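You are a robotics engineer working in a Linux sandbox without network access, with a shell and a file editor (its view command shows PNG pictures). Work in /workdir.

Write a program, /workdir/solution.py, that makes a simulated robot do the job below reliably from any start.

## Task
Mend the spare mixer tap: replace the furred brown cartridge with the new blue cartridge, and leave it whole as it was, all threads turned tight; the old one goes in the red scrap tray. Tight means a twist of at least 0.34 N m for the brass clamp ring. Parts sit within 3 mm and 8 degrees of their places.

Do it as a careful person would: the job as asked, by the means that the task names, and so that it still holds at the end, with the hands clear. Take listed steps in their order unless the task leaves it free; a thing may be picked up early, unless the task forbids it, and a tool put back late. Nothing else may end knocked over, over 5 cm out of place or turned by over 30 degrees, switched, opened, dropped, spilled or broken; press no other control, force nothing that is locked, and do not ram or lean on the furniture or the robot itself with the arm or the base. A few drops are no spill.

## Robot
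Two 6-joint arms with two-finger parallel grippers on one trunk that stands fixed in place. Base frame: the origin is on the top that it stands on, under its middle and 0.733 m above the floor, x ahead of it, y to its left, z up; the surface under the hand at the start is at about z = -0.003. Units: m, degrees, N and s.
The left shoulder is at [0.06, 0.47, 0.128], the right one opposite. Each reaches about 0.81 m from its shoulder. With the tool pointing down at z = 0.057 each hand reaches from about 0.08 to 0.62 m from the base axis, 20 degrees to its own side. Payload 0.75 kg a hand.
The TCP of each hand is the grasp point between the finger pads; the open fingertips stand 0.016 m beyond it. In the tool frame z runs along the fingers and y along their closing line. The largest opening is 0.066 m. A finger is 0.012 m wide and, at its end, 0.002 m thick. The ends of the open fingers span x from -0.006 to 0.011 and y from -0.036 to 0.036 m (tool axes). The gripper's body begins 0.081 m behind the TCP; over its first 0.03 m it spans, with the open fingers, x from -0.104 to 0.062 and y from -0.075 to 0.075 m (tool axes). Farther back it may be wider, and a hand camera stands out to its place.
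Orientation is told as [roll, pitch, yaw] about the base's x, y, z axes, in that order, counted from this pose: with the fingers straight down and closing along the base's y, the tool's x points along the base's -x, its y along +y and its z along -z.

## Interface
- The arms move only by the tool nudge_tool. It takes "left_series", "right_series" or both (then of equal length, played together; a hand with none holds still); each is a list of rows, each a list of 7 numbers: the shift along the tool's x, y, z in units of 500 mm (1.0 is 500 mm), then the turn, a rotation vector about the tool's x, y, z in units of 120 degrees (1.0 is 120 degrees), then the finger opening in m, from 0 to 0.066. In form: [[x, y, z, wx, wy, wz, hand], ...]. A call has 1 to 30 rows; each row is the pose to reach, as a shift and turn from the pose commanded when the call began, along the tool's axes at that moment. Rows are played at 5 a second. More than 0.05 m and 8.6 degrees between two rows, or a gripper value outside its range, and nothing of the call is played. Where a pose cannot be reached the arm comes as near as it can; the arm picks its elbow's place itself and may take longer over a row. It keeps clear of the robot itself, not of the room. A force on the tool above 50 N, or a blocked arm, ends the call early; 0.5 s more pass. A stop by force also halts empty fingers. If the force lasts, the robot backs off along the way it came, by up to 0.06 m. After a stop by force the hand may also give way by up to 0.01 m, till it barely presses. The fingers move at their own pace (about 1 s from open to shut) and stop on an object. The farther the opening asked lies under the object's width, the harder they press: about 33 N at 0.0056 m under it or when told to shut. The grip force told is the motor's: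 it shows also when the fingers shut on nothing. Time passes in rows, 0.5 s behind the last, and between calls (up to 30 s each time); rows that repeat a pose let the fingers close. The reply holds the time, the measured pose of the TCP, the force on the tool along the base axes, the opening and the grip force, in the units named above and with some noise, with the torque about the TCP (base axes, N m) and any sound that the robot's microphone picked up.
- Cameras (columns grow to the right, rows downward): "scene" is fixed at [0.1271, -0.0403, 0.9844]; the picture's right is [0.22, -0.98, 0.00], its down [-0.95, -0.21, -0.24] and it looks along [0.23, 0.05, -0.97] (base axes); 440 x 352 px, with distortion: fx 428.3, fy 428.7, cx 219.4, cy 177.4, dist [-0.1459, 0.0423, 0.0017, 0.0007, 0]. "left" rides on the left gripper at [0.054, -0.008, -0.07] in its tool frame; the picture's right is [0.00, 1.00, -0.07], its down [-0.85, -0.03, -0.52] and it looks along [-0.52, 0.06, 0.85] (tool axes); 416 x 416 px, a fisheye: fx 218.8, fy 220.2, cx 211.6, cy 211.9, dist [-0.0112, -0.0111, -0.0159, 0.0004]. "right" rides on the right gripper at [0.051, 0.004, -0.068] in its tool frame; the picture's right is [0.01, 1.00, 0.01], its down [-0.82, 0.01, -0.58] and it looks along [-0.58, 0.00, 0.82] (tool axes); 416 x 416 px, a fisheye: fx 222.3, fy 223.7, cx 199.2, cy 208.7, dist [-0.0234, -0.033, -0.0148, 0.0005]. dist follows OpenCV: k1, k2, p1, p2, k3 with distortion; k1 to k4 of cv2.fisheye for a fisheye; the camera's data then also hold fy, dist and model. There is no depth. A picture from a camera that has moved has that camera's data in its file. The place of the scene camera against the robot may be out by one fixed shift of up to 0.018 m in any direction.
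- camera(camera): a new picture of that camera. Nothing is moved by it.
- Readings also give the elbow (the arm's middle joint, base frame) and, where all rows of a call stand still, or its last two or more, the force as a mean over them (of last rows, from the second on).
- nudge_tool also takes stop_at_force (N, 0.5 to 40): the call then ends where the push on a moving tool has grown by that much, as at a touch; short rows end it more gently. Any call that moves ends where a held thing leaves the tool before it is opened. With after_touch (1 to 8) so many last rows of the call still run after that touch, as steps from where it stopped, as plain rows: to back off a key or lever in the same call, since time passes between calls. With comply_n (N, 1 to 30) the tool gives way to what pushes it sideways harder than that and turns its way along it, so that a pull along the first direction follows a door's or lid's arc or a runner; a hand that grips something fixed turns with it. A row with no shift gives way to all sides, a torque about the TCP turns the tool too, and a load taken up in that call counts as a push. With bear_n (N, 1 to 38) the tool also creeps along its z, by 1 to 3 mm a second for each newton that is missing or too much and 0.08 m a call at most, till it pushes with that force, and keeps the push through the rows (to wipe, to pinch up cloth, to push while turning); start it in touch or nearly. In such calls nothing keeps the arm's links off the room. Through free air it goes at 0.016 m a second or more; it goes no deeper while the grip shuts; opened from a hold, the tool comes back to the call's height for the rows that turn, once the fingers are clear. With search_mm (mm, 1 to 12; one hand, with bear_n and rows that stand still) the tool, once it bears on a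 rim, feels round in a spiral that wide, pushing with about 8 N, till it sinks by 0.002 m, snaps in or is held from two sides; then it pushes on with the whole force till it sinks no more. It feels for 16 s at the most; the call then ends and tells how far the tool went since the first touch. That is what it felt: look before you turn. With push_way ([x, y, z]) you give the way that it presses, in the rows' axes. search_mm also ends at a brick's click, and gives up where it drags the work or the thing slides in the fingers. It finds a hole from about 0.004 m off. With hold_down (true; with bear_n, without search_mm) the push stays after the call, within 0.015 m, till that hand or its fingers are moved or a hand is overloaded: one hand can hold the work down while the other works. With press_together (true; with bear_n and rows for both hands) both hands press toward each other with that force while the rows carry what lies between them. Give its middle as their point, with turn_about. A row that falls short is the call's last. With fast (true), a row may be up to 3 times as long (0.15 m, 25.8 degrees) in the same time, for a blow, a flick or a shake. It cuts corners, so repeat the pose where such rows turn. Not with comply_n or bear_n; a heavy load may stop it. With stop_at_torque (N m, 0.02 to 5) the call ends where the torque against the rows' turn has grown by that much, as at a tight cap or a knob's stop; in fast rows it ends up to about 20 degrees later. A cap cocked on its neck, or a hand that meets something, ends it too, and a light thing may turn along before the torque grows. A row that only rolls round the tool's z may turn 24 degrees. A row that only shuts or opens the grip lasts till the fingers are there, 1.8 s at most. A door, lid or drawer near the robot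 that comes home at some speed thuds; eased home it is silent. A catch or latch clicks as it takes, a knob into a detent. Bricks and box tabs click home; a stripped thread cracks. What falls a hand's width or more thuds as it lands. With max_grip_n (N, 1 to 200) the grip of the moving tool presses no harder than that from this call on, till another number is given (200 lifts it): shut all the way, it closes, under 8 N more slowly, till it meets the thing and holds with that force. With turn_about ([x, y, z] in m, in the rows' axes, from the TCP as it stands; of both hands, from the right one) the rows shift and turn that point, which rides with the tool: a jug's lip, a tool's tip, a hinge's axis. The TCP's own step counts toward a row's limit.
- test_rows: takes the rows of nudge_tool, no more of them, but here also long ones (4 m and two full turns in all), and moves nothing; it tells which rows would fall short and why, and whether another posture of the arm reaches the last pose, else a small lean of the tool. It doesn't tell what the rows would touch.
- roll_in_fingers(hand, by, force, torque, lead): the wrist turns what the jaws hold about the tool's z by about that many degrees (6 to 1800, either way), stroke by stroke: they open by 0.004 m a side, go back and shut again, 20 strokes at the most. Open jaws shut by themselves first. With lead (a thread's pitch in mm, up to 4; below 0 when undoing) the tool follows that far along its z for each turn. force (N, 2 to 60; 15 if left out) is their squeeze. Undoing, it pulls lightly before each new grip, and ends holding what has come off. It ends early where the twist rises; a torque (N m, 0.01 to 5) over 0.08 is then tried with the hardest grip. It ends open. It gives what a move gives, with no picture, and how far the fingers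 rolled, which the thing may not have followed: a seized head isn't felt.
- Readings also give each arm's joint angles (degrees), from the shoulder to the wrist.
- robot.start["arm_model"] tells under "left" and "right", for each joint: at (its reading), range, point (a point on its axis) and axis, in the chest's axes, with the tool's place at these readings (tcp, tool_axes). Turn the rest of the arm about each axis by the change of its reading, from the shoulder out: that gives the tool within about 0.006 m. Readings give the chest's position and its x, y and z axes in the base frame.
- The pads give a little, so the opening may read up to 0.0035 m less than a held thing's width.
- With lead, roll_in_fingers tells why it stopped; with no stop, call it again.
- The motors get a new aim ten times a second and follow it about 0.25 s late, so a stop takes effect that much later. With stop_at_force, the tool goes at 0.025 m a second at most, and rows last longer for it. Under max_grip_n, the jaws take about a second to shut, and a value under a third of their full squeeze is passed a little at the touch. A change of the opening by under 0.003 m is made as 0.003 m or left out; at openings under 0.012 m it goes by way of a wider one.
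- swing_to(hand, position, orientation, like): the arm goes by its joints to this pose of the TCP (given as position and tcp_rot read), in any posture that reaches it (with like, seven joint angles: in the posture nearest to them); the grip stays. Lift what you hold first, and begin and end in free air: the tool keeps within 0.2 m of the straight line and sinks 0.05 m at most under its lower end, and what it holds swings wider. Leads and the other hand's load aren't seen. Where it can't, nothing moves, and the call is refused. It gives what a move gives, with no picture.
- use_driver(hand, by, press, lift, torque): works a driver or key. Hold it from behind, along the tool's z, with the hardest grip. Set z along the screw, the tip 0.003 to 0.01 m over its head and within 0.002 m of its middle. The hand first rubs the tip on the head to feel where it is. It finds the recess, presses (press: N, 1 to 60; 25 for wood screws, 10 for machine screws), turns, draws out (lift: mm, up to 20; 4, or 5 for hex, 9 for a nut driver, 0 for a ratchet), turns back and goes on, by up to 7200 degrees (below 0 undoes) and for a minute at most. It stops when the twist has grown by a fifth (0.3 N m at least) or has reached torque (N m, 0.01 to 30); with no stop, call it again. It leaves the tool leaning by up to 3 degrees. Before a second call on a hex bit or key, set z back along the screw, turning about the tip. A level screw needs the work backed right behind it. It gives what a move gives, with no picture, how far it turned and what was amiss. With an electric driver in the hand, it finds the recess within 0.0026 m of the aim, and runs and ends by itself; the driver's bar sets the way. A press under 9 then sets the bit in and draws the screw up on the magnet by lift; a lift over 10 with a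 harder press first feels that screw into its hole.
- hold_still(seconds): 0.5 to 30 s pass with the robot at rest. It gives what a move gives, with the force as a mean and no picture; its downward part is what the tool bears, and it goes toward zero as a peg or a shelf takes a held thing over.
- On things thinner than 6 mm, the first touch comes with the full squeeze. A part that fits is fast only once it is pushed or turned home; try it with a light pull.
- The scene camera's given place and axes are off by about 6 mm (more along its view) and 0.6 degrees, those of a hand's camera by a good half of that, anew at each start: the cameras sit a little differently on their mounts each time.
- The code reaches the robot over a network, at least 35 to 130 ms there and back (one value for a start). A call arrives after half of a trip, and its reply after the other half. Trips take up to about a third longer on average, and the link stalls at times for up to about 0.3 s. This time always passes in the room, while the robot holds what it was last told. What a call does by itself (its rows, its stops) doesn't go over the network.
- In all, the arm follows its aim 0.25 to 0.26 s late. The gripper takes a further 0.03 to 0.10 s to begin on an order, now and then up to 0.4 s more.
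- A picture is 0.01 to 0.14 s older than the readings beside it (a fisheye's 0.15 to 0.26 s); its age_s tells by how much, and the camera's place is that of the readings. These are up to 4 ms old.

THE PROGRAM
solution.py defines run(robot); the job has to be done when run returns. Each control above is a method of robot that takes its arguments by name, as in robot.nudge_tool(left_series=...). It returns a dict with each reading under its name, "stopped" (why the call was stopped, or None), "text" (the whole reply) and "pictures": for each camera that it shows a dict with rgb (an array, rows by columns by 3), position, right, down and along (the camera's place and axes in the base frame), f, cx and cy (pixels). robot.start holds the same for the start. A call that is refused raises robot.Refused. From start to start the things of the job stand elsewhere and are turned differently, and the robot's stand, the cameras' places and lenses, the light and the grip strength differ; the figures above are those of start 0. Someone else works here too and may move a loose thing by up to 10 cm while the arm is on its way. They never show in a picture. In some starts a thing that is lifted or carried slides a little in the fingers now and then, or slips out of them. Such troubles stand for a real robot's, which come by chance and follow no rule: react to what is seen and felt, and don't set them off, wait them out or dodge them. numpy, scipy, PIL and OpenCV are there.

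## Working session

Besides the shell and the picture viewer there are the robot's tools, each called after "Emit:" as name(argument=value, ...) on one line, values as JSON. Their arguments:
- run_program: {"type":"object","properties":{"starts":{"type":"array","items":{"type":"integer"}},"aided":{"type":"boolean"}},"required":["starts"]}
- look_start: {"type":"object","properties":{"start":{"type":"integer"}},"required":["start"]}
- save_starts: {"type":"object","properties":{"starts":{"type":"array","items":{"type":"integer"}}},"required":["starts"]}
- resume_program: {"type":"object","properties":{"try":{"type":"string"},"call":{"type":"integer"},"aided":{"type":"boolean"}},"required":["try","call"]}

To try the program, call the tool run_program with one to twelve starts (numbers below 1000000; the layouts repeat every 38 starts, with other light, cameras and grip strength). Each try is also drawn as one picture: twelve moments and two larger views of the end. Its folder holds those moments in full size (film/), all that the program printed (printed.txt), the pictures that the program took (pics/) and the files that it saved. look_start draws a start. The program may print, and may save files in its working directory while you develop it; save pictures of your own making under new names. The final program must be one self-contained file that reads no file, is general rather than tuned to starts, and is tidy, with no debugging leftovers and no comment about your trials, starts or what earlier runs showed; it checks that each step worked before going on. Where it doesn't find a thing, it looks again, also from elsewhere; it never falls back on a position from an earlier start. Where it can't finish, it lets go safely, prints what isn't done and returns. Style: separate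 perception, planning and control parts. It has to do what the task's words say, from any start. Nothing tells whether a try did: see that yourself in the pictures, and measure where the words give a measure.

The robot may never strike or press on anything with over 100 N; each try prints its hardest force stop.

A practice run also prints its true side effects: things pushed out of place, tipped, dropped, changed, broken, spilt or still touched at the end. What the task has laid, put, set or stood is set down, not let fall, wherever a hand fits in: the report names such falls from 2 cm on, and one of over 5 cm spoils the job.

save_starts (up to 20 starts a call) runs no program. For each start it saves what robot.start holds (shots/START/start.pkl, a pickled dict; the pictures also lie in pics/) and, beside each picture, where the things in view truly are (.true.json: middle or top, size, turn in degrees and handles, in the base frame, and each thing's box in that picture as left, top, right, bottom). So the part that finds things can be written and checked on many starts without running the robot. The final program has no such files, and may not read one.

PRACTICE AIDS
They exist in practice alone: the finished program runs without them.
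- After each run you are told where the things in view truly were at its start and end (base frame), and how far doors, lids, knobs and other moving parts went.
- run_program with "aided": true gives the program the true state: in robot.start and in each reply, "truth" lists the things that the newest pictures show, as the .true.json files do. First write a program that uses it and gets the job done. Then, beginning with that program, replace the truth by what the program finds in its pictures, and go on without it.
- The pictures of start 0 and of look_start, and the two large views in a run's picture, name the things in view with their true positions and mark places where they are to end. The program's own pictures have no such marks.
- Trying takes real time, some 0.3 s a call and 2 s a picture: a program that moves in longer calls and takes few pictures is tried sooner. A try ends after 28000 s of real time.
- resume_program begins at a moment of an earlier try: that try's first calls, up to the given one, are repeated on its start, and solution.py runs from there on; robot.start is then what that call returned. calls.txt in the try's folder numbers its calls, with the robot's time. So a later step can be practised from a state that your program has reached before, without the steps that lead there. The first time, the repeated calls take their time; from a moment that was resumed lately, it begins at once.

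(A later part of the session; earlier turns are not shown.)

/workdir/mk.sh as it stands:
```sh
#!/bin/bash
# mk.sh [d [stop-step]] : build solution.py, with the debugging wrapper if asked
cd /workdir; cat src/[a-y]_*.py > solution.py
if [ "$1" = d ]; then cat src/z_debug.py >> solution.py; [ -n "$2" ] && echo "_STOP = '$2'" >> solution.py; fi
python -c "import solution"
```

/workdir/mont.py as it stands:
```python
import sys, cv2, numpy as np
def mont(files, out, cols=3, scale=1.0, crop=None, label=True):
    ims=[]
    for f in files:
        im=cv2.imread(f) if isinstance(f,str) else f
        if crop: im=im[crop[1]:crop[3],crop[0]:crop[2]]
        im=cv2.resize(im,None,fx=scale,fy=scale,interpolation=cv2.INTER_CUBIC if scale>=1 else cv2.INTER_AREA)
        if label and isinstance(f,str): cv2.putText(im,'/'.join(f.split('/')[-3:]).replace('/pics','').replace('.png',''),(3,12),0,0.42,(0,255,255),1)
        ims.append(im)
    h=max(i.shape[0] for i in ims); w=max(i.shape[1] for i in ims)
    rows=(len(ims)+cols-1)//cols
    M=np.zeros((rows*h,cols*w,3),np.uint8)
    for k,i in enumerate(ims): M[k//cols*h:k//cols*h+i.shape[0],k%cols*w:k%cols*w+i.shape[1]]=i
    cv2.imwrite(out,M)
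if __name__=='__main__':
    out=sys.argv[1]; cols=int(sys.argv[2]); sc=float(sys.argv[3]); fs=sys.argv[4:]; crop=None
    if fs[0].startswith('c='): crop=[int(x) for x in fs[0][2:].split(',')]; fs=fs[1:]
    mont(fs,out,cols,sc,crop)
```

```bash
cd /workdir && cat src/g_job.py
```

```text
# ======================================================================================
# The job
# ======================================================================================

TRIES = 4
SURVEY_HEIGHT = 0.225
SEARCH_HEIGHT = 0.2
STROKE = 240
FIRM_TWIST, ENOUGH_TWIST = 0.62, 0.5      # N m at the wrist, of which its own friction takes about 0.1
RISE_PER_STROKE = 1 * MM
# Offsets at which a part is offered to the tap: x and y in mm, and the lever's yaw.
SEARCH_PATTERN = [(0, 0, 0), (0, 0, -3), (0, 0, 3), (1, 0, 0), (-1, 0, 0), (0, 1, 0), (0, -1, 0), (2, 0, -5),
                  (-2, 0, 5), (1.3, 1.3, 2), (-1.3, -1.3, -2), (1.3, -1.3, -2), (-1.3, 1.3, 2)]


class Job:
    def __init__(self, robot):
        self.left, self.right = self.hands = Hand(robot, "left"), Hand(robot, "right")
        self.scene = self.worker = self.active = None

    def steps(self):
        return [("look over the work", self.look_over),
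                ("take off the lever", lambda: self.carry(self.worker, LEVER, self.park)),
                ("take off the cover", lambda: self.carry(self.worker, COVER, self.park)),
                ("undo the clamp ring", self.undo_ring),
                ("lay the clamp ring aside", lambda: self.carry(self.worker, RING, self.park)),
                ("put the old cartridge in the tray", lambda: self.carry(self.right, OLD, self.scrap)),
                ("put in the new cartridge", lambda: self.carry(self.left, NEW, self.fit)),
                ("turn the new cartridge onto its key", self.key_cartridge),
                ("put on the clamp ring", lambda: self.carry(self.worker, RING, self.fit)),
                ("tighten the clamp ring", self.tighten_ring),
                ("put on the cover", lambda: self.carry(self.worker, COVER, self.fit)),
                ("put on the lever", lambda: self.carry(self.worker, LEVER, self.fit)),
                ("take the hands away", lambda: self.use(None))]

    # ---- Looking and getting about

    def look_over(self):
        """Find the tap, the board, the tray and the new cartridge."""
        shots, sightings = [], []
        for hand in self.hands:
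            hand.relax()
            self.rest(hand)
        for hand in self.hands:
            self.use(hand)
            shots += self.take_survey_pictures(hand, sightings)
        self.scene = survey(shots)
        for view, *_ in shots:
            self.update_loose_things(view)
        self.worker = self.hands_near(self.scene.tap.p)[0]
        for place in lookouts(self.scene):
            if self.scene.tray and NEW in self.scene.loose:
                return
            self.look_at(place)
        raise Failure(f"the {'new cartridge' if self.scene.tray else 'scrap tray'} was not found")

    def take_survey_pictures(self, hand, sightings):
        """Aim the camera at the tap from several sides, homing in on where it has been sighted."""
        shots, mounts = [], []
        for k, (aside, roll) in enumerate([(0, 0), (0.09, 0), (0, -100), (0, 100), (-0.09, 0)] * 3):
            target = np.median(sightings, axis=0) if sightings else np.array([0.32, (0, 0.12, -0.12)[k % 3], 0])
            hand.move(viewpoint(hand.arm, target, SURVEY_HEIGHT, aside, roll))
            view = hand.picture()
            mounts.append(hand.mount.gap(calibrate_mount(view, hand.mount, hand.width)))
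            middle = register(view)
            if middle is not None:
                sightings.append(middle)
                if flat_length(middle - target) < 50 * MM:
                    shots.append((view, hand.arm, hand.joints))
            if len(shots) == 5:
                hand.mount = hand.mount.moved(*np.median(mounts, axis=0).reshape(2, 3))
                return [(*shot, hand.mount) for shot in shots]
        raise Failure("the tap was not found")

    def look(self, hand):
        """Take a picture and correct from it where the hand is and how its part sits in it."""
        view = hand.picture()
        fingers = view.hidden
        if hand.held:
            in_hand, share = measure_held(view, hand.held, self.scene.scale, hand.pose, hand.in_hand)
            if share > JUST_SEEN:
                hand.in_hand = in_hand
            view.hidden = fingers | view.cover(self.scene.placed(hand.held.pieces, hand.part_pose), 3)
        track(self.scene, view)
        hand.arm.learn(hand.joints, view.pose @ hand.mount.inverse)
        return view

    def look_at(self, place, slant=0):
        """Look at a place with the nearer hand, from above or slantwise from one side."""
        hand, height = self.hands_near(place)[0], self.scene.level + SEARCH_HEIGHT - place[2]
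        self.go_over(hand, viewpoint(hand.arm, place, height, height * np.tan(np.radians(slant))))
        view = self.look(hand)
        self.update_loose_things(view)
        return view

    def update_loose_things(self, view):
        scene = self.scene
        scene.tray, scene.tray_sides = find_tray(scene, view) or (scene.tray, scene.tray_sides)
        if NEW not in [*scene.fitted, self.left.held, self.right.held]:
            pose = find_new_cartridge(scene, view)
            if pose:
                scene.loose[NEW] = pose

    def still_there(self, view, part):
        """Tells whether a loose part shows near its known pose, and corrects that."""
        fits = [refit(self.scene, view, part, self.scene.loose[part])]
        if fits[0][1] < CLEARLY_SEEN:
            fits.append(refit(self.scene, view, part, self.scene.loose[part], 6))
        pose = best_fit(fits)[0]
        if pose:
            self.scene.loose[part] = pose
        return bool(pose)

    def sightings(self, part, last):
        """Look for a part in one likely place after the other, and tell what each shows."""
        scene, searched = self.scene, []

        def views_of(place):
            return [self.look_at(place, slant) for slant in (-20, 20)]

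        def search(place):
            searched.append(place)
            views = views_of(place)
            for other, pose in scene.without(part).loose.items():
                if flat_length(pose.p - place) < 60 * MM and not any(self.still_there(view, other) for view in views):
                    scene.forget(other)
            return find_fallen(scene.without(part), views, part, place)

        def search_clutter(views, most):
            places = by_merit(option for view in views for option in cluttered_places(scene.without(part), view))
            fresh = (place for place in places if all(flat_length(place - old) > 35 * MM for old in searched))
            return map(search, itertools.islice(fresh, most))

        if last:
            yield search(last.p)
        near_tap = views_of(scene.on_axis(part.entry).p)
        yield find_on_tap(scene, near_tap, part)
        yield from search_clutter(near_tap + [self.look_at(place) for place in lookouts(scene)], 8)

    def seek(self, part):
        """Make sure where a part is that is not known to sit on the tap."""
        scene, fits = self.scene, []
        last = scene.loose.get(part)
        if last and self.still_there(self.look_at(last.p), part):
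            return
        for fit in self.sightings(part, last):
            fits.append(fit)
            if fit[1] >= CLEARLY_SEEN:
                break
        pose = best_fit(fits)[0]
        if pose is None:
            raise Failure(f"the {part.name} was not found")
        scene.forget(part)
        if flat_length(pose.p - scene.tap.p) < 15 * MM:
            scene.fitted[part] = scene.on_axis(part.seat).inverse @ pose
        else:
            scene.loose[part] = pose

    def hands_near(self, place):
        return sorted(self.hands, key=lambda hand: hand.arm.bearing(place)[0])

    def rest(self, hand):
        hand.move(Pose(tool_axes(-30 * hand.outward), [0.27, 0.36 * hand.outward, 0.29]))

    def use(self, hand):
        """Clear the work of the other hand."""
        if self.active not in (None, hand):
            self.rise(self.active)
            self.rest(self.active)
        self.active = hand

    def lifted(self, hand, pose, extra=0):
        """The pose above this one at which the fingers and their part pass over everything."""
        if hand.held and 180 - hand.in_hand.tilt > EASY_LEAN + 5:
            extra = 45 * MM
        height = max(0, travel_level(self.scene) + extra - pose(hand.tip)[2]) if self.scene else 0
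        if height > 0.25 * hand.arm.bearing(pose.p)[0] and within_reach(hand.arm, pose.raised(height)):
            return pose.raised(height)
        return hand.over(pose, height)

    def rise(self, hand, extra=0):
        above = self.lifted(hand, hand.pose, extra)
        if hand.height_above(above) < -4 * MM:
            hand.move(above)

    def go_over(self, hand, pose):
        self.use(hand)
        self.rise(hand)
        hand.move(self.lifted(hand, pose))

    def line_up(self, hand, goal):
        """Hover over a goal on the tap; the goal is a function, as each picture may shift it."""
        for _ in range(3):
            aimed = goal()
            self.go_over(hand, aimed)
            self.look(hand)
            if np.linalg.norm(goal().p - aimed.p) < 4 * MM:
                break
        hand.settle(goal(), 1 * MM)

    def let_go(self, hand, part):
        """Open the fingers and draw them up off a part."""
        hand.set_fingers(opening_for(self.scene, part))
        hand.slide(hand.pose.raised((part.height - part.tips) * self.scene.scale), 7 * MM, force=15)

    def back_off(self, mishap):
        """Open the fingers that have lost a part and lift them over wherever it may stand."""
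        print(f"Note: {mishap}.")
        self.active.set_fingers(FULL_OPENING)
        self.rise(self.active, 50 * MM)

    def inspect(self, hand, part):
        """Correct how a part sits on the tap from a picture; tells whether it was seen."""
        scene = self.scene
        shape, doubt = part, (0.5, 0.5, 3, 0.7, 0.7, 5 if part is LEVER else 0)
        if part in (OLD, NEW):
            shape, doubt = SUNK, (0.7, 0.7, 5, 1.5, 1.5, 12)
        view, seat = self.look(hand), scene.on_axis(part.seat)
        pose, share = fit_outline([view], shape, scene.scale, seat @ scene.fitted[part], doubt)
        if share > JUST_SEEN:
            scene.fitted[part] = seat.inverse @ pose
        return share > JUST_SEEN

    def height_of(self, part):
        """The nominal height at which a part sits on the tap."""
        return part.seat + self.scene.fitted[part].p[2] / self.scene.scale

    # ---- Taking and setting down

    def reach_round(self, hand, part, height, yaw, lean=0):
        """Bring the open fingers down on both sides of a part on the tap; tells whether they got there."""
        def goal():
            return grasp_pose(self.scene, part, self.scene.on_axis(height).p, yaw, lean)

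        hand.set_fingers(FULL_OPENING)
        self.line_up(hand, goal)
        for above in (part.height - part.tips + 6 * MM, 0):
            if not hand.slide(goal().raised(above * self.scene.scale), 5 * MM, force=8):
                return False
            self.look(hand)
            hand.settle(goal(), 0.6 * MM)
        return True

    def lift_off(self, hand):
        """Draw the held part gently up off the tap; tells whether it came."""
        part = hand.held
        offset = self.scene.fitted.pop(part)
        if not hand.slide(hand.pose.raised(part.entry - part.seat), 3 * MM, force=7 if part is RING else 12):
            self.scene.fitted[part] = offset
            return False
        hand.slide(self.lifted(hand, hand.pose), 5 * MM, force=15)
        self.look(hand)
        return True

    def take_from_tap(self, hand, part):
        """Work a part loose by short hard pulls, with a fresh grip for each, and lift it off."""
        scene, height = self.scene, self.height_of(part)
        yaw, lean = tap_grasp(scene, hand.arm, part)
        for _ in range(8 if self.reach_round(hand, part, height, yaw, lean) else 0):
            if part in (OLD, NEW):
                self.inspect(hand, part)
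            if hand.grip(part, scene.on_axis(part.seat) @ scene.fitted[part], scene.scale):
                hand.slide(hand.pose.raised(5 * MM), 3 * MM, force=45)
                if self.lift_off(hand):
                    return
                hand.press(1)
            else:
                height += 2.5 * MM
            hand.set_fingers(FULL_OPENING)
            self.look(hand)
            hand.home_in(grasp_pose(scene, part, scene.on_axis(height).p, yaw, lean))
        self.let_go(hand, part)
        self.rise(hand)
        scene.forget(part)

    def take_loose(self, fitter, part):
        """Pick a loose part up, or, if it lies badly for that, bring it a step nearer to standing free."""
        pose = self.scene.loose[part]
        for purpose in (FIT, STAND_UP, LAY_DOWN, SHIFT):
            for hand in [fitter] if purpose == FIT else self.hands_near(pose.p):
                grasp = best_grasp(self.scene, hand.arm, part, pose, purpose)
                if grasp:
                    if self.pick_up(hand, part, grasp) and purpose != FIT:
                        self.park(hand, fitter)
                    return
        raise Failure(f"the {part.name} lies where no hand can take it")

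    def pick_up(self, hand, part, grasp):
        """Shut the fingers on a loose part, watching it on the way; tells whether they hold it."""
        scene = self.scene

        def goal():
            return scene.loose[part] @ grasp

        hand.set_fingers(opening_for(scene, part))
        self.go_over(hand, goal())
        if not self.still_there(self.look(hand), part):
            return False
        hand.move(hand.over(goal(), scene.body(part, scene.loose[part])[:, 2].max() + 15 * MM - goal()(hand.tip)[2]))
        if not self.still_there(self.look(hand), part):
            return False
        hand.settle(goal(), 1 * MM)
        if hand.slide(goal(), 5 * MM, force=8) or hand.height_above(goal()) < 3 * MM:
            view = self.look(hand)
            if self.still_there(view, part):
                hand.home_in(goal())
                pose = scene.loose[part]
                if hand.grip(part, with_slot_known(view, scene.scale, pose) if part is NEW else pose, scene.scale):
                    scene.forget(part)
                    return True
        self.let_go(hand, part)
        return False

    def set_down(self, hand, place):
        """Lower the held part onto a place and let go, if it gets there; tells whether it did."""
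        scene, part = self.scene, hand.held
        hand.move(hand.over(place @ hand.in_hand.inverse, 30 * MM))
        self.look(hand)
        goal = place @ hand.in_hand.inverse
        hand.settle(goal, 3 * MM)
        hand.slide(goal.raised(-15 * MM), 3 * MM)
        if abs(hand.height_above(goal)) > 8 * MM:
            self.rise(hand)
            return False
        scene.loose[part] = at_rest(hand.part_pose, scene.body(part, place)[:, 2].min())
        self.let_go(hand, part)
        return True

    def park(self, hand, fitter=None):
        """Set the held part down on the board; tells whether it is then seen there."""
        scene, part = self.scene, hand.held
        for _ in range(TRIES):
            place = parking_place(scene, hand.arm, part, hand.in_hand, (fitter or hand).arm)
            self.go_over(hand, place @ hand.in_hand.inverse)
            self.update_loose_things(self.look(hand))
            if is_free(scene, part, place) and self.set_down(hand, place):
                return self.still_there(self.look(hand), part)
        raise Failure(f"the {part.name} could not be set down")

    def scrap(self, hand):
        """Set the held part down in the tray; tells whether it is then seen there."""
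        scene, part = self.scene, hand.held
        for _ in range(TRIES):
            before = scene.tray.p
            self.go_over(hand, tray_place(scene, hand.arm, hand.in_hand) @ hand.in_hand.inverse)
            self.update_loose_things(self.look(hand))
            if flat_length(scene.tray.p - before) < 10 * MM:
                return (self.set_down(hand, tray_place(scene, hand.arm, hand.in_hand))
                        and self.still_there(self.look(hand), part) and scene.in_tray(part))
        return False

    def carry(self, hand, part, deliver):
        """Take a part from wherever it is and deliver it, starting again after a mishap."""
        scene = self.scene
        for _ in range(3 * TRIES):
            try:
                if not hand.held:
                    if part not in scene.fitted:
                        self.seek(part)
                    if part is OLD and scene.in_tray(part):
                        return
                    (self.take_from_tap if part in scene.fitted else self.take_loose)(hand, part)
                if hand.held and deliver(hand):
                    return
            except Dropped as mishap:
                self.back_off(mishap)
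                scene.forget(part)
        raise Failure(f"the {part.name} could not be brought to its place")

    # ---- Work on the tap

    def fit(self, hand):
        """Lower the held part onto the tap, feeling for the way in, and press it home."""
        scene, part = self.scene, hand.held
        tool_yaw = tap_grasp(scene, hand.arm, part)[0]

        def goal(height=part.seat, offset=(0, 0, 0)):
            tool = hand.in_hand.inverse
            yaw = scene.tap.yaw + offset[2] if part is LEVER else tool_yaw - tool.yaw
            return upright(scene.tap([offset[0] * MM, offset[1] * MM, height * scene.scale]), yaw) @ tool

        self.line_up(hand, goal)
        hand.sound = None
        for offset in SEARCH_PATTERN:
            hand.slide(goal(part.entry + 8 * MM), 4 * MM, force=8)
            self.look(hand)
            hand.settle(goal(part.entry, offset), 0.4 * MM)
            hand.slide(goal(part.seat - 5 * MM, offset), 2 * MM)
            if hand.height_above(goal(part.inside)) < 0:
                break
        else:
            return False
        if part in (COVER, LEVER):
            hand.press(40, until=lambda: hand.sound == "snap")
        if part is NEW:
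            hand.press(9)
        scene.fitted[part] = scene.on_axis(part.seat).inverse @ hand.part_pose
        self.let_go(hand, part)
        self.inspect(hand, part)
        return part not in (COVER, LEVER) or hand.sound == "snap"

    def face_tap(self, hand, part, height):
        """Bring the open fingers round a part with the wrist on the tap's axis."""
        if not any(self.reach_round(hand, part, height, hand.arm.bearing(self.scene.tap.p)[1]) for _ in range(TRIES)):
            raise Failure(f"the fingers do not get round the {part.name}")

    def regrip(self, hand, part, height, angle):
        """Turn the open fingers to this angle from their middle and shut them on a part on the tap."""
        scene = self.scene
        middle = hand.arm.bearing(scene.tap.p)[1]
        hand.set_fingers(FULL_OPENING)
        hand.roll(angle - wrap(hand.pose.yaw - middle))
        self.look(hand)
        hand.home_in(Pose(tool_axes(middle + angle), scene.on_axis(height + part.tips).p + FINGERTIPS[0, 2] * UP))
        if not hand.grip(part, scene.on_axis(height), scene.scale):
            raise Failure(f"the fingers did not find the {part.name}")

    def crack_ring(self, hand):
        """Loosen the held ring, bearing down so that the tap stays put."""
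        for force in (12, 25, 40):
            before = self.scene.tap.yaw
            hand.press(force)
            hand.roll(24, pace=4)
            hand.relax()
            self.look(hand)
            if self.scene.tap.yaw - before < 6:
                return
            hand.roll(before - self.scene.tap.yaw, pace=4)
        raise Failure("the clamp ring does not come loose")

    def undo_ring(self):
        hand = self.worker
        self.face_tap(hand, RING, RING.seat + RISE_PER_STROKE)
        for stroke in range(1, 13):
            risen = min(stroke * RISE_PER_STROKE, RING_TRAVEL)
            self.regrip(hand, RING, RING.seat + risen, -STROKE / 2)
            if stroke == 1:
                self.crack_ring(hand)
            try:
                hand.roll(STROKE)
                if risen == RING_TRAVEL and self.lift_off(hand):
                    return
            except Dropped as mishap:
                if RING not in self.scene.fitted:
                    return self.back_off(mishap)
        raise Failure("the clamp ring does not come off its thread")

    def tighten_ring(self):
        hand, force = self.worker, 5
        self.face_tap(hand, RING, RING.seat + RING_TRAVEL)
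        for stroke in range(12):
            self.regrip(hand, RING, RING.seat + max(RING_TRAVEL - stroke * RISE_PER_STROKE, 2 * MM), STROKE / 2)
            before = self.scene.tap.yaw
            if stroke == 0:
                hand.press(2)
            if not hand.roll(-STROKE, pace=12 if stroke < 3 else 4, stop_at_torque=0.2):
                if self.nip_up(hand, force):
                    self.let_go(hand, RING)
                    self.inspect(hand, RING)
                    return
                self.look(hand)
                if self.scene.tap.yaw < before - 3:
                    force += 10
        raise Failure("the clamp ring does not get tight")

    def nip_up(self, hand, force):
        """Turn the held ring on by small steps, bearing down; tells whether it became tight."""
        hand.press(force)
        twists = []
        while len(twists) < 10 and max(twists, default=0) < FIRM_TWIST:
            hand.roll(-1.5)
            twists.append(hand.twist)
        return max(twists) >= FIRM_TWIST or sorted(twists)[-3] >= ENOUGH_TWIST

    def key_cartridge(self):
        """Turn the new cartridge till its slot lies over the key in the bore, and press it home."""
        hand, fitted = self.worker, self.scene.fitted
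        self.face_tap(hand, SUNK, self.height_of(NEW))
        self.inspect(hand, NEW)
        for aim in (0, 0, 4, -4, 90, 90, 94, 86, 0, 8, -8):
            angle = wrap(aim - fitted[NEW].yaw, 180)
            if abs(angle) > 1.5:
                self.regrip(hand, SUNK, self.height_of(NEW), -angle)
                hand.roll(angle, pace=6)
                hand.set_fingers(FULL_OPENING)
                fitted[NEW] = upright(fitted[NEW].p, fitted[NEW].yaw + angle)
                self.inspect(hand, NEW)
                if abs(wrap(aim - fitted[NEW].yaw, 180)) > 2.5 and abs(angle) > 10:
                    continue
            self.regrip(hand, COLLAR, self.height_of(NEW), 0)
            hand.press(34)
            hand.set_fingers(FULL_OPENING)
            fitted[NEW] = upright(KEY_HEIGHT / 2 * UP, fitted[NEW].yaw)
            if self.inspect(hand, NEW) and fitted[NEW].p[2] < 0.6 * KEY_HEIGHT:
                return self.let_go(hand, SUNK)
        raise Failure("the new cartridge does not find its key")

    def give_up(self):
        """Put down whatever is held and take the hands away."""
        hand = self.active
        if hand.held:
            self.park(hand)
        self.use(None)


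def run(robot):
    job = Job(robot)
    steps = job.steps()
    for done, (_, step) in enumerate(steps):
        try:
            step()
        except (Failure, robot.Refused) as trouble:
            print(f"Stopped because {trouble}. Not done: {', '.join(name for name, _ in steps[done:])}.")
            job.give_up()
            return
    print("The cartridge is replaced and the tap is whole again.")
```

```bash
cd /workdir && cat src/z_debug.py dev/x6.py t18.py fset.py dropset.py
```

```text
# ---------------- debugging wrapper (not in the final program)
import pickle, time, copy, traceback
np.set_printoptions(precision=1, suppress=True, linewidth=220)
import builtins
_OUT = []
def print(*a):
    t = ' '.join(map(str, a)); _OUT.append(t)
    if not t.startswith((' ', '==')): builtins.print(t[-200:] if t.startswith('Trace') else t[:130])
_LOG = []; _T = {}; _J = []; _CALLS = []; _TR = []
_KEY = {'old cartridge': 'brown', 'new cartridge': 'new blue', 'cartridge in the bore': 'new blue', "cartridge's collar": 'new blue', 'clamp ring': 'ring', 'cover': 'cover', 'lever': 'lever'}
def _pp(P): return None if P is None else (P.R, P.p)
def _snap(sc):
    return sc and dict(tap=_pp(sc.tap), scale=sc.scale, board=_pp(sc.board), board_sides=sc.board_sides, tray=_pp(sc.tray), tray_sides=sc.tray_sides,
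                       fitted={p.name: _pp(q) for p, q in sc.fitted.items()}, loose={p.name: _pp(q) for p, q in sc.loose.items()})
def _tt(key):
    return next((t for n, t in _T.items() if key in n), None)
def _ttap():
    t = _tt('spare mixer')
    if not t: return None, None
    s = sum(t['size']) / 0.42
    return upright([*t['centre'][:2], t['foot_top_z'][0]], t['yaw'] + 90) @ Pose(p=[0.03023 * s, 0, 0]), s
def _true_rel(part):
    tap, s = _ttap(); t = _tt('brown' if part is SUNK and OLD in _J[0].scene.fitted else _KEY[part.name])
    if not (tap and t): return ''
    if t['tilt'] > 12: return f'TRUE centre {tap.inverse(t["centre"]) / s / MM} y{t["yaw"] + 90 - tap.yaw:.0f} t{t["tilt"]}'
    P = upright([*t['centre'][:2], t['centre'][2] - t['size'][2] / 2], t['yaw'] + 90)
    if part is LEVER: P = P @ Pose(p=[0.03135 * s, 0, 0])
    P = tap.inverse @ P
    return f'TRUE {P.p / s / MM} y{P.yaw:.0f} t{t["tilt"]}'
def _rel(P):
    sc = _J[0].scene; P = sc.tap.inverse @ P
    return f'{P.p / sc.scale / MM} y{P.yaw:.1f} t{P.tilt:.1f}'
class _Robot:
    def __init__(s, r): s.r = r; s.start = r.start; s.Refused = r.Refused; s.n = 0; s.t = 0
    def __getattr__(s, name):
        def call(**kw):
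            rep = getattr(s.r, name)(**kw); s.n += 1; s.t = rep.get('time', s.t)
            if name == 'camera':
                _T.clear(); _T.update({t['name']: t for t in rep.get('truth') or [] if 'centre' in t})
                _LOG.append(dict(side=kw['camera'], pic=rep['pictures'][kw['camera']], truth=dict(_T), call=s.n))
            else:
                s.last = rep
                if rep.get('heard') or rep['stopped']: print(f'      !! call {s.n} t={s.t}', rep.get('heard') or '', rep['stopped'] or '')
            return rep
        return call
def _wrap(owner, name, after=None, before=None):
    f = getattr(owner, name) if owner else globals()[name]
    def g(*a, **k):
        c = before(*a, **k) if before else None
        r = f(*a, **k)
        if after: after(r, c, *a, **k)
        return r
    if owner: setattr(owner, name, g)
    else: globals()[name] = g
def _b_pic(r, c, h):
    _LOG[-1].update(joints=h.joints, tool=_pp(h.pose), mount=_pp(h.mount), width=h.width, held=h.held and h.held.name, in_hand=_pp(h.in_hand), scene=_snap(_J[0].scene))
_wrap(Hand, 'picture', _b_pic)
_wrap(Hand, 'read', lambda r, c, h, rep: hasattr(h, 'command') and _CALLS.append(dict(n=h.robot.n, side=h.side, q=h.joints, c=h.command, p=h.pose.p, tip=h.pose(h.tip), F=rep[h.side + '_contact_force'], T=rep[h.side + '_ft_torque'], w=h.width, held=h.held and h.held.name)))
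_wrap(None, 'adjust', lambda r, c, *a, **k: _TR.append(f'{r[1]}/{r[0]}'))
_wrap(None, 'measure_held', lambda r, c, *a, **k: _TR.append(f'held {r[1]:.2f} d{(r[0].p - a[4].p) / MM}'))
def _a_look(v, c, j, h, *a, **k):
    g = c[0].gap(h.pose); t = c[1].gap(j.scene.tap); _LOG[-1].update(after=_pp(v.pose), scene_after=_snap(j.scene), in_hand_after=_pp(h.in_hand))
    print(f'   look#{len(_LOG) - 1} c{h.robot.n} {h.side[0]} d{g[:3] / MM}{np.degrees(g[3:])} tap{t[:2] / MM}{np.degrees(t[5]):.1f}', *_TR,
          f'| {_rel(h.part_pose)} {_true_rel(h.held)}' if h.held else '')
_wrap(Job, 'look', _a_look, lambda j, h, *a, **k: (_TR.clear(), h.pose, j.scene.tap)[1:])
_wrap(Job, 'still_there', lambda r, c, j, v, p: print('   still', p.name, r, _rel(j.scene.loose[p]), _true_rel(p), *_SH), lambda *a: _SH.clear())
_wrap(None, 'find_new_cartridge', lambda r, c, sc, v: r and print('   new', _rel(r), _true_rel(NEW), *_SH), lambda *a: _SH.clear())
def _a_found(r, c, sc, vs, p, place=None):
    print('   FALLEN' if place is not None else '   ONTAP', f'#{len(_LOG) - 1}', p.name, '' if place is None else _rel(Pose(p=place)), '->', r[0] and _rel(r[0]), f'{r[1]:.2f}', _true_rel(p))
    _LOG[-1].update(search=(p.name, place, _snap(sc)))
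_wrap(None, 'find_fallen', _a_found); _wrap(None, 'find_on_tap', _a_found)
_wrap(Job, 'pick_up', None, lambda j, h, p, g: print('   PICK', h.side, p.name, f'spin {g.yaw:.0f} slant {180 - g.tilt:.0f}', np.degrees(h.arm.joints_for(j.scene.loose[p] @ g))))
_wrap(None, 'parking_place', lambda r, c, sc, arm, p, ih, *a: print('   PLACE', _rel(r), np.degrees(arm.joints_for(r @ ih.inverse)), f'{time.process_time() - c:.1f}s'), lambda *a: time.process_time())
_SH = []
_wrap(None, 'with_slot_known', lambda r, c, *a: print('   slot', _rel(r), _true_rel(NEW)))
_wrap(None, 'fit_outline', lambda r, c, *a, **k: _SH.append(f'{r[1]:.2f}'))
def _a_tray(r, c, sc, v):
    tap, s = _ttap(); t = _tt('tray')
    print('   tray', r and (_rel(r[0]), r[1][:2] / MM), tap and t and tap.inverse(t['centre']) / s / MM)
_wrap(None, 'find_tray', _a_tray)
def _a_slide(r, c, h, goal, *a, **k):
    C = _CALLS[c:]; sc = _J[0].scene; dz = - sc.level
    print(f'   slide c{h.robot.n} {r} n{len(C)} r{h.arm.bearing(goal.p)[0]:.2f} to {(goal(h.tip)[2] + dz) / sc.scale / MM:.0f} xs{np.degrees(h.extra_slack)} dev{max([flat_length(x["tip"] - goal(h.tip)) for x in C] + [0]) / MM:.1f} el{np.degrees(C[-1]["q"][2] - _CALLS[c - 1]["q"][2]) if C else 0:.1f}:',
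          *[f'{(x["tip"][2] + dz) / sc.scale / MM:.1f}/{np.degrees(x["c"] - x["q"])[1]:.1f}' for x in C[-(5 if r else 10):]], f'F{C[-1]["F"]}' if C else '')
_wrap(Hand, 'slide', _a_slide, lambda *a, **k: len(_CALLS))
_wrap(Hand, 'settle', lambda r, c, h, g, tol: len(_CALLS) - c > 5 and print(f'   settle n{len(_CALLS) - c} {(g(h.tip) - h.pose(h.tip))[:2] / MM}'), lambda *a, **k: len(_CALLS))
_wrap(Hand, 'grip', lambda r, c, h, p, pose, s: print(f'   grip {p.name} {r} w{h.width / MM:.1f} ratio {h.width / 2 / p.radius / (_ttap()[1] or s):.3f} {h.in_hand and h.in_hand.p / MM}', _true_rel(p)))
_wrap(Hand, 'roll', lambda r, c, h, d, *a, **k: h.held and print(f'   roll {d:.0f} {r} yaw {h.pose.yaw:.1f} T{h.twist} z{h.pose.p[2] / MM:.1f} lead{np.degrees(h.lead)}'))
_wrap(Job, 'inspect', lambda r, c, j, h, p, *a: print('   inspect', p.name, r, f'dz{j.scene.fitted[p].p[2] / MM:.1f} y{j.scene.fitted[p].yaw:.1f}', *_SH, _true_rel(p)), lambda *a: _SH.clear())
def _a_move(r, c, h, goal):
    g = h.pose.gap(goal)
    if np.linalg.norm(g[:3]) > 12 * MM or np.degrees(np.linalg.norm(g[3:])) > 4: print(f'   MOVE SHORT c{h.robot.n}', goal.p / MM, g[:3] / MM, np.degrees(g[3:]), 'q', np.degrees(h.joints), 'lead', np.degrees(h.lead), h.robot.last['text'][:150].replace('\n', ' '))
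_wrap(Hand, 'move', _a_move)
def _a_survey(sc, c, shots):
    tap, s = _ttap()
    print('   survey', sc.tap.p / MM, round(sc.tap.yaw, 1), f'scale {sc.scale:.4f}', sc.board_sides / MM, tap and f'TRUE {tap.p / MM} {tap.yaw:.0f} {s:.4f} ratio {sc.scale / s:.4f}', len(shots))
    for a in dict.fromkeys(x[1] for x in shots): print('     errors', np.degrees(a.errors[:6]), a.errors[6:] / MM)
    print('     resid', np.array([np.linalg.norm(v.pose.gap(a.true_pose(q) @ m)[:3]) / MM for v, a, q, m in shots]))
_wrap(None, 'survey', _a_survey)
_steps = Job.steps
_STATES = {}; _RESUME = None; _EXPERIMENT = None
_PARTS = {p.name: p for p in (OLD, NEW, SUNK, COLLAR, RING, COVER, LEVER)}
import io, base64
def _dump(j):
    def plain(o):
        if isinstance(o, Part): return ('@part', o.name)
        if isinstance(o, _Robot): return ('@robot',)
        if isinstance(o, Hand) and o.side in seen: return ('@hand', o.side)
        if isinstance(o, Hand): seen.add(o.side)
        if type(o).__name__ in ('Job', 'Hand', 'Arm', 'Scene', 'Pose'): return ('@obj', type(o).__name__, {k: plain(v) for k, v in vars(o).items()})
        if isinstance(o, dict): return ('@dict', [(plain(k), plain(v)) for k, v in o.items()])
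        if isinstance(o, (list, tuple)): return ('@list', [plain(v) for v in o])
        return copy.deepcopy(o)
    seen = set(); return plain(j)
def _load(o, robot, hands):
    if not isinstance(o, tuple): return o
    if o[0] == '@part': return _PARTS[o[1]]
    if o[0] == '@robot': return robot
    if o[0] == '@hand': return hands[o[1]]
    if o[0] == '@dict': return {_load(k, robot, hands): _load(v, robot, hands) for k, v in o[1]}
    if o[0] == '@list': return [_load(v, robot, hands) for v in o[1]]
    x = hands[o[2]['side']] if o[1] == 'Hand' else _J[0] if o[1] == 'Job' else Scene(None) if o[1] == 'Scene' else object.__new__(globals()[o[1]])
    vars(x).update({k: _load(v, robot, hands) for k, v in o[2].items()}); return x
def _named(j):
    _J.append(j); steps = _steps(j)
    def mk(n, f):
        def g():
            _STATES[n] = (j.left.robot.n, _dump(j))
            print(f'== {n} (call {j.left.robot.n}, t {j.left.robot.t}, cpu {time.process_time():.0f})')
            if _EXPERIMENT and _EXPERIMENT[0] in n: _EXPERIMENT[1](j); raise SystemExit
            f()
            if _STOP and _STOP in n: raise SystemExit
        return n, g
    if _RESUME:
        name, (j.left.robot.n, state) = pickle.loads(base64.b64decode(_RESUME))
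        _load(state, j.left.robot, dict(left=j.left, right=j.right)); steps = steps[[n for n, f in steps].index(name):]
    return [mk(n, f) for n, f in steps]
Job.steps = _named
def _halt(j):
    h = j.active; h.held = None; h.set_fingers(FULL_OPENING); j.rise(h)
    for a in (0.05, -0.05): h.move(viewpoint(h.arm, j.scene.tap.p + [0, 0.05 * h.outward, 0], 0.24, a)); j.look(h)
    r = h.robot.r.camera(camera='scene'); _T.update({t['name']: t for t in r.get('truth') or [] if 'centre' in t})
_read = Hand.read
def _rd(h, rep):
    part = getattr(h, 'held', None)
    try: _read(h, rep)
    except Dropped:
        where = _rel(h.part_pose)
        if _HALT: _halt(_J[0])
        print('DROP', part.name, 'at', where, _true_rel(part) if _HALT else '')
        raise SystemExit if _HALT else Dropped(part.name + ' dropped')
Hand.read = _rd
_HALT = False
_run = run
_STOP = None
def run(robot):
    r = _Robot(robot)
    if _RESUME: r.start = dict(robot.start, pictures={s: robot.camera(camera=s)['pictures'][s] for s in ('left', 'right')})
    try: _run(r)
    except SystemExit: pass
    except Exception: print(traceback.format_exc())
    finally:
        print(' END calls', r.n, 'pics', len(_LOG), 't', r.t); open('dbg.txt', 'w').write('\n'.join(_OUT) + '\n')
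        pickle.dump(dict(log=_LOG, calls=_CALLS, states=_STATES, start={k: v for k, v in robot.start.items()}), open('dbg.pkl', 'wb'))
import os
_rng = np.random.default_rng(int.from_bytes(os.urandom(4), 'big'))
_TODROP = {LEVER, COVER, RING, OLD, NEW}
_ONAXIS = 0.4
def _dropper(name):
    f = getattr(Job, name)
    def g(j, h, *a):
        sc, part = j.scene, h.held
        if part not in _TODROP: return f(j, h, *a)
        _TODROP.discard(part)
        d, a = _rng.uniform(12, 105) * MM * (_rng.uniform() > _ONAXIS), np.radians(_rng.uniform(60, 135)) * h.outward
        P = upright(sc.tap([d * np.cos(a), d * np.sin(a), 0 if d else part.seat]), h.pose.yaw - h.in_hand.inverse.yaw)
        j.go_over(h, P @ h.in_hand.inverse); j.look(h); before = _true_rel(part)
        h.set_fingers(h.width + 6 * MM); h.robot.hold_still(seconds=2)
        r = h.robot.r.camera(camera='scene'); _T.update({t['name']: t for t in r.get('truth') or [] if 'centre' in t})
        print(' X', part.name, before, '->', _true_rel(part))
        raise Dropped(part.name + ' let fall')
    setattr(Job, name, g)
for _n in ('park', 'scrap', 'fit'): _dropper(_n)
from fset import *
from multiprocessing import Pool
import lib
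C=[c for k,c in enumerate(searches((38,39))) if not(c[0].startswith('39/18') and c[1] is COVER and k%3) and not (c[0].startswith('38') and c[1] is LEVER and k%3)]
for s,part,es,t in cases():
    c=np.array(t['centre'])
    if not any(eview(e,True).hidden[tuple(np.clip(eview(e,True).project(c),0,415).astype(int)[::-1])] for e in es) and not (part is LEVER and s in (16,19)):
        C.append((f'37/{s}',part,es,t,c+[0.015,-0.01,0],unsnap(es[-1]['scene_after'])))
def f(i):
    n,part,es,t,place,sc=C[i]; vs=[eview(e,True) for e in es]
    return [(p.R,p.p,s) for p,s in find_fallen(sc,vs,part,place)]
if __name__=='__main__':
    lib.best_fit=list; print(len(C))
    with Pool(2) as p: pickle.dump(p.map(f,range(len(C)),1),open('v/fits.pkl','wb'))
from dropset import *
def searches(runs,ontap=False):
    for r in runs:
        for f in sorted(glob.glob(f'runs/{r:03d}*/dbg.pkl')):
            L=pickle.load(open(f,'rb'))['log']; s=int(f.split('start')[1].split('/')[0])
            for i,e in enumerate(L):
                if 'search' in e and (e['search'][1] is None)==ontap:
                    name,place,sc=e['search']; t=next((t for x in (e,L[i-1]) for n,t in x['truth'].items() if KEY[name] in n),None)
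                    yield f'{r}/{s}#{i}',PARTS[name],L[i-1:i+1],t,place,unsnap(sc)
from lib import *
KEY={'old cartridge': 'brown', 'new cartridge': 'new blue', 'clamp ring': 'ring', 'cover': 'cover', 'lever': 'lever'}
def cases(run=37):
    for f in sorted(glob.glob(f'runs/{run:03d}*/dbg.pkl')):
        d=pickle.load(open(f,'rb')); L=d['log']; s=int(f.split('start')[1].split('/')[0])
        for name in KEY:
            idx=[i for i,e in enumerate(L) if e.get('held')==name]
            if not idx or idx[-1]+2>=len(L) or s==20: continue
            es=L[idx[-1]+1:idx[-1]+3]; t=next((t for e in es for n,t in e['truth'].items() if KEY[name] in n),None)
            if t and t['centre'][2]>-0.1: yield s,PARTS[name],es,t
def crop(v,c,size=190,span=0.13):
    uv=v.project(np.array(c)); K=size/span*np.linalg.norm(c-v.pose.p)/220
    M=np.array([[K,0,size/2-K*uv[0]],[0,K,size/2-K*uv[1]]])
    return cv2.warpAffine(v.rgb[...,::-1].astype(np.uint8),M,(size,size),flags=cv2.INTER_CUBIC),M
if __name__=='__main__':
    ims=[]
    for s,part,es,t in sorted(cases(),key=lambda c:c[1].name):
        v=max((eview(e,True) for e in es),key=lambda v:-v.project(np.array(t['centre']))[1])
        ims.append(label(crop(v,t['centre'])[0],f"{s} t{t['tilt']}"))
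    mont(ims,'v/drops.png',7)
```

```bash
cd /workdir && ./mk.sh d && cat lib.py && cat rec.sh sec.sh
```

```text
import glob,pickle,json,sys,time
for _f in sorted(glob.glob('/workdir/src/[a-y]_*.py')): exec(compile(open(_f).read(),_f,'exec'))
sys.path.insert(0,'/workdir')
from mont import mont
np.set_printoptions(precision=2,suppress=True,linewidth=200)
def shot(s):
    d=pickle.load(open(f'/workdir/shots/{s}/start.pkl','rb')); T={}
    for c in ['scene','left','right']:
        for t in json.load(open(f'/workdir/shots/{s}/pics/000_{c}.true.json'))['things']:
            if 'centre' in t: T[t['name']]=t
    return d,T
def true_tap(T):
    t=T['spare mixer tap']; s=sum(t['size'])/0.42; return upright([*t['centre'][:2],t['foot_top_z'][0]],t['yaw']+90)@Pose(p=[0.03023*s,0,0]),s
def canvas(v,K=2): return cv2.resize(v.rgb[...,::-1].astype(np.uint8),None,fx=K,fy=K,interpolation=cv2.INTER_CUBIC)
def dots(im,uv,K=2,col=(0,0,255),r=1):
    for p in np.reshape(uv,(-1,2)): cv2.circle(im,tuple(np.round((np.clip(p,-99,999)+0.5)*K-0.5).astype(int)),r,col,-1)
    return im
def label(im,t): cv2.putText(im,str(t),(3,14),0,0.5,(0,255,255),1); return im
_logs={}
def logged(run,i):
    if run not in _logs: _logs[run]=pickle.load(open(f'/workdir/runs/{run:03d}_start0/log.pkl','rb'))
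    e=_logs[run][i]; v=View(e['pic']); tool=Pose(*e['tool']); v.pose=tool@Pose(*e['cam']); return v,tool,e
def overlay(v,part,sc,pose,size=400,txt='',pad=12):
    uv=v.project(np.vstack([pose(p*sc) for p in part.pieces])); c=(uv.min(0)+uv.max(0))/2; h=(uv.max(0)-uv.min(0)).max()/2+pad; K=size/2/h
    im=cv2.warpAffine(v.rgb[...,::-1].astype(np.uint8),np.array([[K,0,size/2-K*c[0]],[0,K,size/2-K*c[1]]]),(size,size),flags=cv2.INTER_CUBIC)
    for p in v.project(outline(v,part,sc,pose)[0]): cv2.circle(im,tuple(np.round((p-c)*K+size/2).astype(int)),1,(255,0,255),-1)
    return label(im,txt)
PARTS={p.name:p for p in (OLD,NEW,SUNK,COLLAR,RING,COVER,LEVER)}
def dbg(run,s): return pickle.load(open(f'/workdir/runs/{run:03d}_start{s}/dbg.pkl','rb'))
def unsnap(d):
    P=lambda x: x and Pose(*x)
    return Scene(P(d['tap']),d['scale'],P(d['board']),d['board_sides'],P(d['tray']),d['tray_sides'],{PARTS[n]:(P(d['fitted'][n]) if isinstance(d['fitted'],dict) else Pose()) for n in d['fitted']},{PARTS[n]:P(p) for n,p in d['loose'].items()})
def eview(e,after=False):
    v=View(e['pic']); tool=Pose(*e['tool']); v.pose=tool@Pose(*e['mount']); v.hidden|=v.cover([tool(p) for p in finger_pieces(e['width']+2*MM)],0)
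    if after and 'after' in e: v.pose=Pose(*e['after'])
    return v
#!/bin/bash
# rec.sh RUN START [width]: the recovery lines of a debug log
grep "^==\| X \|FALLEN\|ONTAP\|changed\|PICK\|PLACE\|grip \|still.*False\|!!\|DROP\|Stopped\|SHORT\|Trace" /workdir/runs/$(printf %03d $1)_start$2/dbg.txt | sed 's/  */ /g; s/\[ /[/g' | cut -c1-${3:-170}
#!/bin/bash
# sec.sh RUN START 'section text' [width]: print one step of a debug log
awk -v k="$3" '/^==/{on=index($0,k)>0} on' /workdir/runs/$(printf %03d $1)_start$2/dbg.txt | grep -v "^   tray None\|standing new cartridge None" | sed 's/  */ /g; s/\[ /[/g' | cut -c1-${4:-230}
```

Emit:
run_program(starts=[3,7,11,15,22,24], aided=true)

```text
start 3: the program ran to its end; ended at 701 s after 554 calls; force stops 0; side effects: none; picture: runs/040_start3/film.png
truly, at the start (base frame, m): new blue cartridge middle [0.438, 0.096, 0.037], turned -170.0 degrees; chrome cover middle [0.374, -0.015, 0.098], turned -97.0 degrees; tap lever middle [0.343, -0.011, 0.138], turned -97.0 degrees; red scrap tray top [0.429, -0.218, 0.008], turned 91.0 degrees; spare mixer tap middle [0.345, -0.011, 0.048], turned -97.0 degrees; red scrap tray middle [0.429, -0.218, 0.015], turned 91.0 degrees; mixer work board middle [0.337, 0.011, -0.001], turned -85.0 degrees; mixer tap leaflet middle [0.631, 0.063, 0.125], turned -86.0 degrees
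truly, at the end (base frame, m): new blue cartridge middle [0.438, 0.096, 0.037], turned -170.0 degrees; brass clamp ring middle [0.22, -0.055, 0.015], turned -102.0 degrees; chrome cover middle [0.295, -0.229, 0.021], turned -90.0 degrees; tap lever middle [0.286, -0.147, 0.019], turned -91.0 degrees; furred brown cartridge middle [0.374, -0.016, 0.106], turned -98.0 degrees; red scrap tray top [0.429, -0.218, 0.008], turned 91.0 degrees; blue pyjama top middle [0.363, 0.573, 0.03], its own corners (two of the hem, then the upper outer ends) [[0.374, 0.494, 0.0], [0.36, 0.566, 0.0], [0.457, 0.63, 0.0], [0.291, 0.512, 0.0]], the middle of its top edge [0.379, 0.659, 0.004], 21% lying open; red scrap tray middle [0.429, -0.218, 0.015], turned 91.0 degrees; pyjama basket middle [0.373, 0.571, 0.04], turned 5.0 degrees; spare mixer tap middle [0.344, -0.013, 0.048], turned -98.0 degrees
DROP clamp ring at [  8.4  -2.9 118.8] y-121.2 t1.9 
Note: clamp ring dropped.
Stopped because the clamp ring could not be set down. Not done: lay the clamp ring aside, put the old cartridge in the tray, put i

start 7: the program ran to its end; ended at 1299 s after 1160 calls; force stops 1, the hardest at 50 N; side effects: none; picture: runs/040_start7/film.png
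truly, at the start (base frame, m): new blue cartridge middle [0.324, 0.188, 0.039], turned -117.0 degrees; chrome cover middle [0.369, 0.012, 0.1], turned -79.0 degrees; tap lever middle [0.339, 0.006, 0.14], turned -79.0 degrees; red scrap tray top [0.422, -0.178, 0.01], turned 87.0 degrees; spare mixer tap middle [0.34, 0.007, 0.05], turned -79.0 degrees; mixer work board middle [0.336, 0.021, 0.002], turned -85.0 degrees; red scrap tray middle [0.422, -0.178, 0.017], turned 87.0 degrees; mixer tap leaflet middle [0.606, 0.071, 0.129], turned -83.0 degrees
truly, at the end (base frame, m): chrome cover middle [0.367, 0.009, 0.1], turned -79.0 degrees; tap lever middle [0.337, 0.003, 0.14], turned -80.0 degrees; furred brown cartridge middle [0.422, -0.179, 0.043], turned -81.0 degrees; red scrap tray top [0.422, -0.179, 0.01], turned 87.0 degrees; blue pyjama top middle [0.353, 0.584, 0.034], its own corners (two of the hem, then the upper outer ends) [[0.365, 0.505, 0.003], [0.35, 0.576, 0.003], [0.447, 0.642, 0.003], [0.282, 0.522, 0.003]], the middle of its top edge [0.368, 0.67, 0.007], 21% lying open; pyjama basket middle [0.363, 0.581, 0.043], turned 5.0 degrees; red scrap tray middle [0.422, -0.179, 0.017], turned 87.0 degrees
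The cartridge is replaced and the tap is whole again.

start 11: the program ran to its end; ended at 1548 s after 1263 calls; force stops 0; side effects: none; picture: runs/040_start11/film.png
truly, at the start (base frame, m): new blue cartridge middle [0.484, 0.183, 0.037], turned 165.0 degrees; chrome cover middle [0.377, 0.1, 0.098], turned -89.0 degrees; tap lever middle [0.346, 0.099, 0.138], turned -89.0 degrees; red scrap tray top [0.395, -0.136, 0.008], turned 94.0 degrees; spare mixer tap middle [0.347, 0.099, 0.048], turned -89.0 degrees; red scrap tray middle [0.395, -0.136, 0.015], turned 94.0 degrees; mixer work board middle [0.348, 0.099, -0.001], turned -89.0 degrees; mixer tap leaflet middle [0.623, 0.067, 0.122], turned -88.0 degrees
truly, at the end (base frame, m): chrome cover middle [0.377, 0.1, 0.098], turned -89.0 degrees; tap lever middle [0.346, 0.099, 0.138], turned -89.0 degrees; furred brown cartridge middle [0.396, -0.134, 0.041], turned -107.0 degrees; red scrap tray top [0.396, -0.136, 0.008], turned 94.0 degrees; spare mixer tap middle [0.348, 0.099, 0.048], turned -89.0 degrees; red scrap tray middle [0.396, -0.136, 0.015], turned 94.0 degrees; mixer work board middle [0.348, 0.099, -0.001], turned -89.0 degrees; blue pyjama top middle [0.41, 0.658, 0.03], its own corners (two of the hem, then the upper outer ends) [[0.416, 0.579, 0.0], [0.407, 0.651, -0.001], [0.508, 0.709, -0.001], [0.334, 0.602, -0.001]], the middle of its top edge [0.432, 0.743, 0.003], 21% lying open; pyjama basket middle [0.42, 0.655, 0.035], turned 1.0 degrees
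DROP clamp ring at [-23.  120.6 165.9] y-159.3 t4.2 
Note: clamp ring dropped.
The cartridge is replaced and the tap is whole again.

start 15: the program ran to its end; ended at 2870 s after 2706 calls; force stops 1, the hardest at 50 N; side effects: none; picture: runs/040_start15/film.png
truly, at the start (base frame, m): new blue cartridge middle [0.361, 0.101, 0.038], turned -123.0 degrees; chrome cover middle [0.397, -0.087, 0.099], turned -75.0 degrees; tap lever middle [0.367, -0.095, 0.139], turned -75.0 degrees; red scrap tray top [0.443, -0.309, 0.008], turned 100.0 degrees; red scrap tray middle [0.443, -0.309, 0.015], turned 100.0 degrees; spare mixer tap middle [0.368, -0.095, 0.049], turned -75.0 degrees; mixer work board middle [0.351, -0.08, 0.0], turned -82.0 degrees; mixer tap leaflet middle [0.64, 0.015, 0.134], turned -83.0 degrees
truly, at the end (base frame, m): new blue cartridge middle [0.396, -0.089, 0.107], turned 105.0 degrees; chrome cover middle [0.396, -0.089, 0.099], turned -74.0 degrees; tap lever middle [0.3, -0.249, 0.02], turned -92.0 degrees; furred brown cartridge middle [0.44, -0.309, 0.041], turned -66.0 degrees; red scrap tray top [0.443, -0.309, 0.008], turned 100.0 degrees; blue pyjama top middle [0.341, 0.482, 0.031], its own corners (two of the hem, then the upper outer ends) [[0.357, 0.405, 0.001], [0.339, 0.475, 0.001], [0.432, 0.545, 0.001], [0.273, 0.417, 0.001]], the middle of its top edge [0.352, 0.569, 0.005], 21% lying open; pyjama basket middle [0.351, 0.481, 0.039], turned 8.0 degrees; red scrap tray middle [0.443, -0.309, 0.015], turned 100.0 degrees; spare mixer tap middle [0.367, -0.096, 0.049], turned -76.0 degrees; mixer work board middle [0.351, -0.08, 0.0], turned -82.0 degrees
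Stopped because the lever could not be brought to its place. Not done: put on the lever, take the hands away.

start 22: the program ran to its end; ended at 1505 s after 1233 calls; force stops 1, the hardest at 50 N; side effects: none; picture: runs/040_start22/film.png
truly, at the start (base frame, m): new blue cartridge middle [0.462, 0.138, 0.043], turned -26.0 degrees; chrome cover middle [0.372, 0.137, 0.107], turned -82.0 degrees; tap lever middle [0.339, 0.132, 0.149], turned -82.0 degrees; red scrap tray top [0.342, -0.118, 0.012], turned 158.0 degrees; red scrap tray middle [0.342, -0.118, 0.019], turned 158.0 degrees; spare mixer tap middle [0.341, 0.133, 0.055], turned -82.0 degrees; mixer work board middle [0.333, 0.114, 0.003], turned -99.0 degrees; mixer tap leaflet middle [0.621, 0.094, 0.126], turned -104.0 degrees
truly, at the end (base frame, m): chrome cover middle [0.373, 0.136, 0.107], turned -82.0 degrees; tap lever middle [0.34, 0.132, 0.149], turned -82.0 degrees; furred brown cartridge middle [0.341, -0.12, 0.047], turned -92.0 degrees; red scrap tray top [0.342, -0.118, 0.012], turned 158.0 degrees; spare mixer tap middle [0.342, 0.132, 0.055], turned -82.0 degrees; red scrap tray middle [0.342, -0.118, 0.019], turned 158.0 degrees; mixer work board middle [0.334, 0.114, 0.003], turned -99.0 degrees; blue pyjama top middle [0.49, 0.655, 0.034], its own corners (two of the hem, then the upper outer ends) [[0.482, 0.576, 0.004], [0.486, 0.648, 0.004], [0.595, 0.688, 0.003], [0.406, 0.612, 0.003]], the middle of its top edge [0.526, 0.734, 0.007], 21% lying open
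The cartridge is replaced and the tap is whole again.

start 24: the program ran to its end; ended at 1430 s after 1256 calls; force stops 1, the hardest at 50 N; side effects: none; picture: runs/040_start24/film.png
truly, at the start (base frame, m): new blue cartridge middle [0.367, 0.198, 0.039], turned -64.0 degrees; chrome cover middle [0.395, 0.018, 0.106], turned -88.0 degrees; tap lever middle [0.361, 0.017, 0.149], turned -88.0 degrees; red scrap tray top [0.445, -0.213, 0.006], turned 77.0 degrees; spare mixer tap middle [0.362, 0.017, 0.051], turned -88.0 degrees; mixer work board middle [0.362, 0.017, -0.002], turned -88.0 degrees; red scrap tray middle [0.445, -0.213, 0.013], turned 77.0 degrees; mixer tap leaflet middle [0.645, 0.081, 0.116], turned -91.0 degrees
truly, at the end (base frame, m): chrome cover middle [0.395, 0.018, 0.106], turned -45.0 degrees; tap lever middle [0.361, 0.017, 0.149], turned -88.0 degrees; furred brown cartridge middle [0.444, -0.213, 0.042], turned -84.0 degrees; red scrap tray top [0.445, -0.213, 0.006], turned 77.0 degrees; red scrap tray middle [0.445, -0.213, 0.013], turned 77.0 degrees; blue pyjama top middle [0.416, 0.577, 0.029], its own corners (two of the hem, then the upper outer ends) [[0.423, 0.498, -0.001], [0.412, 0.57, -0.002], [0.513, 0.629, -0.002], [0.341, 0.52, -0.002]], the middle of its top edge [0.436, 0.662, 0.002], 21% lying open; pyjama basket middle [0.425, 0.574, 0.035], turned 2.0 degrees; spare mixer tap middle [0.362, 0.017, 0.051], turned -88.0 degrees
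The cartridge is replaced and the tap is whole again.
```

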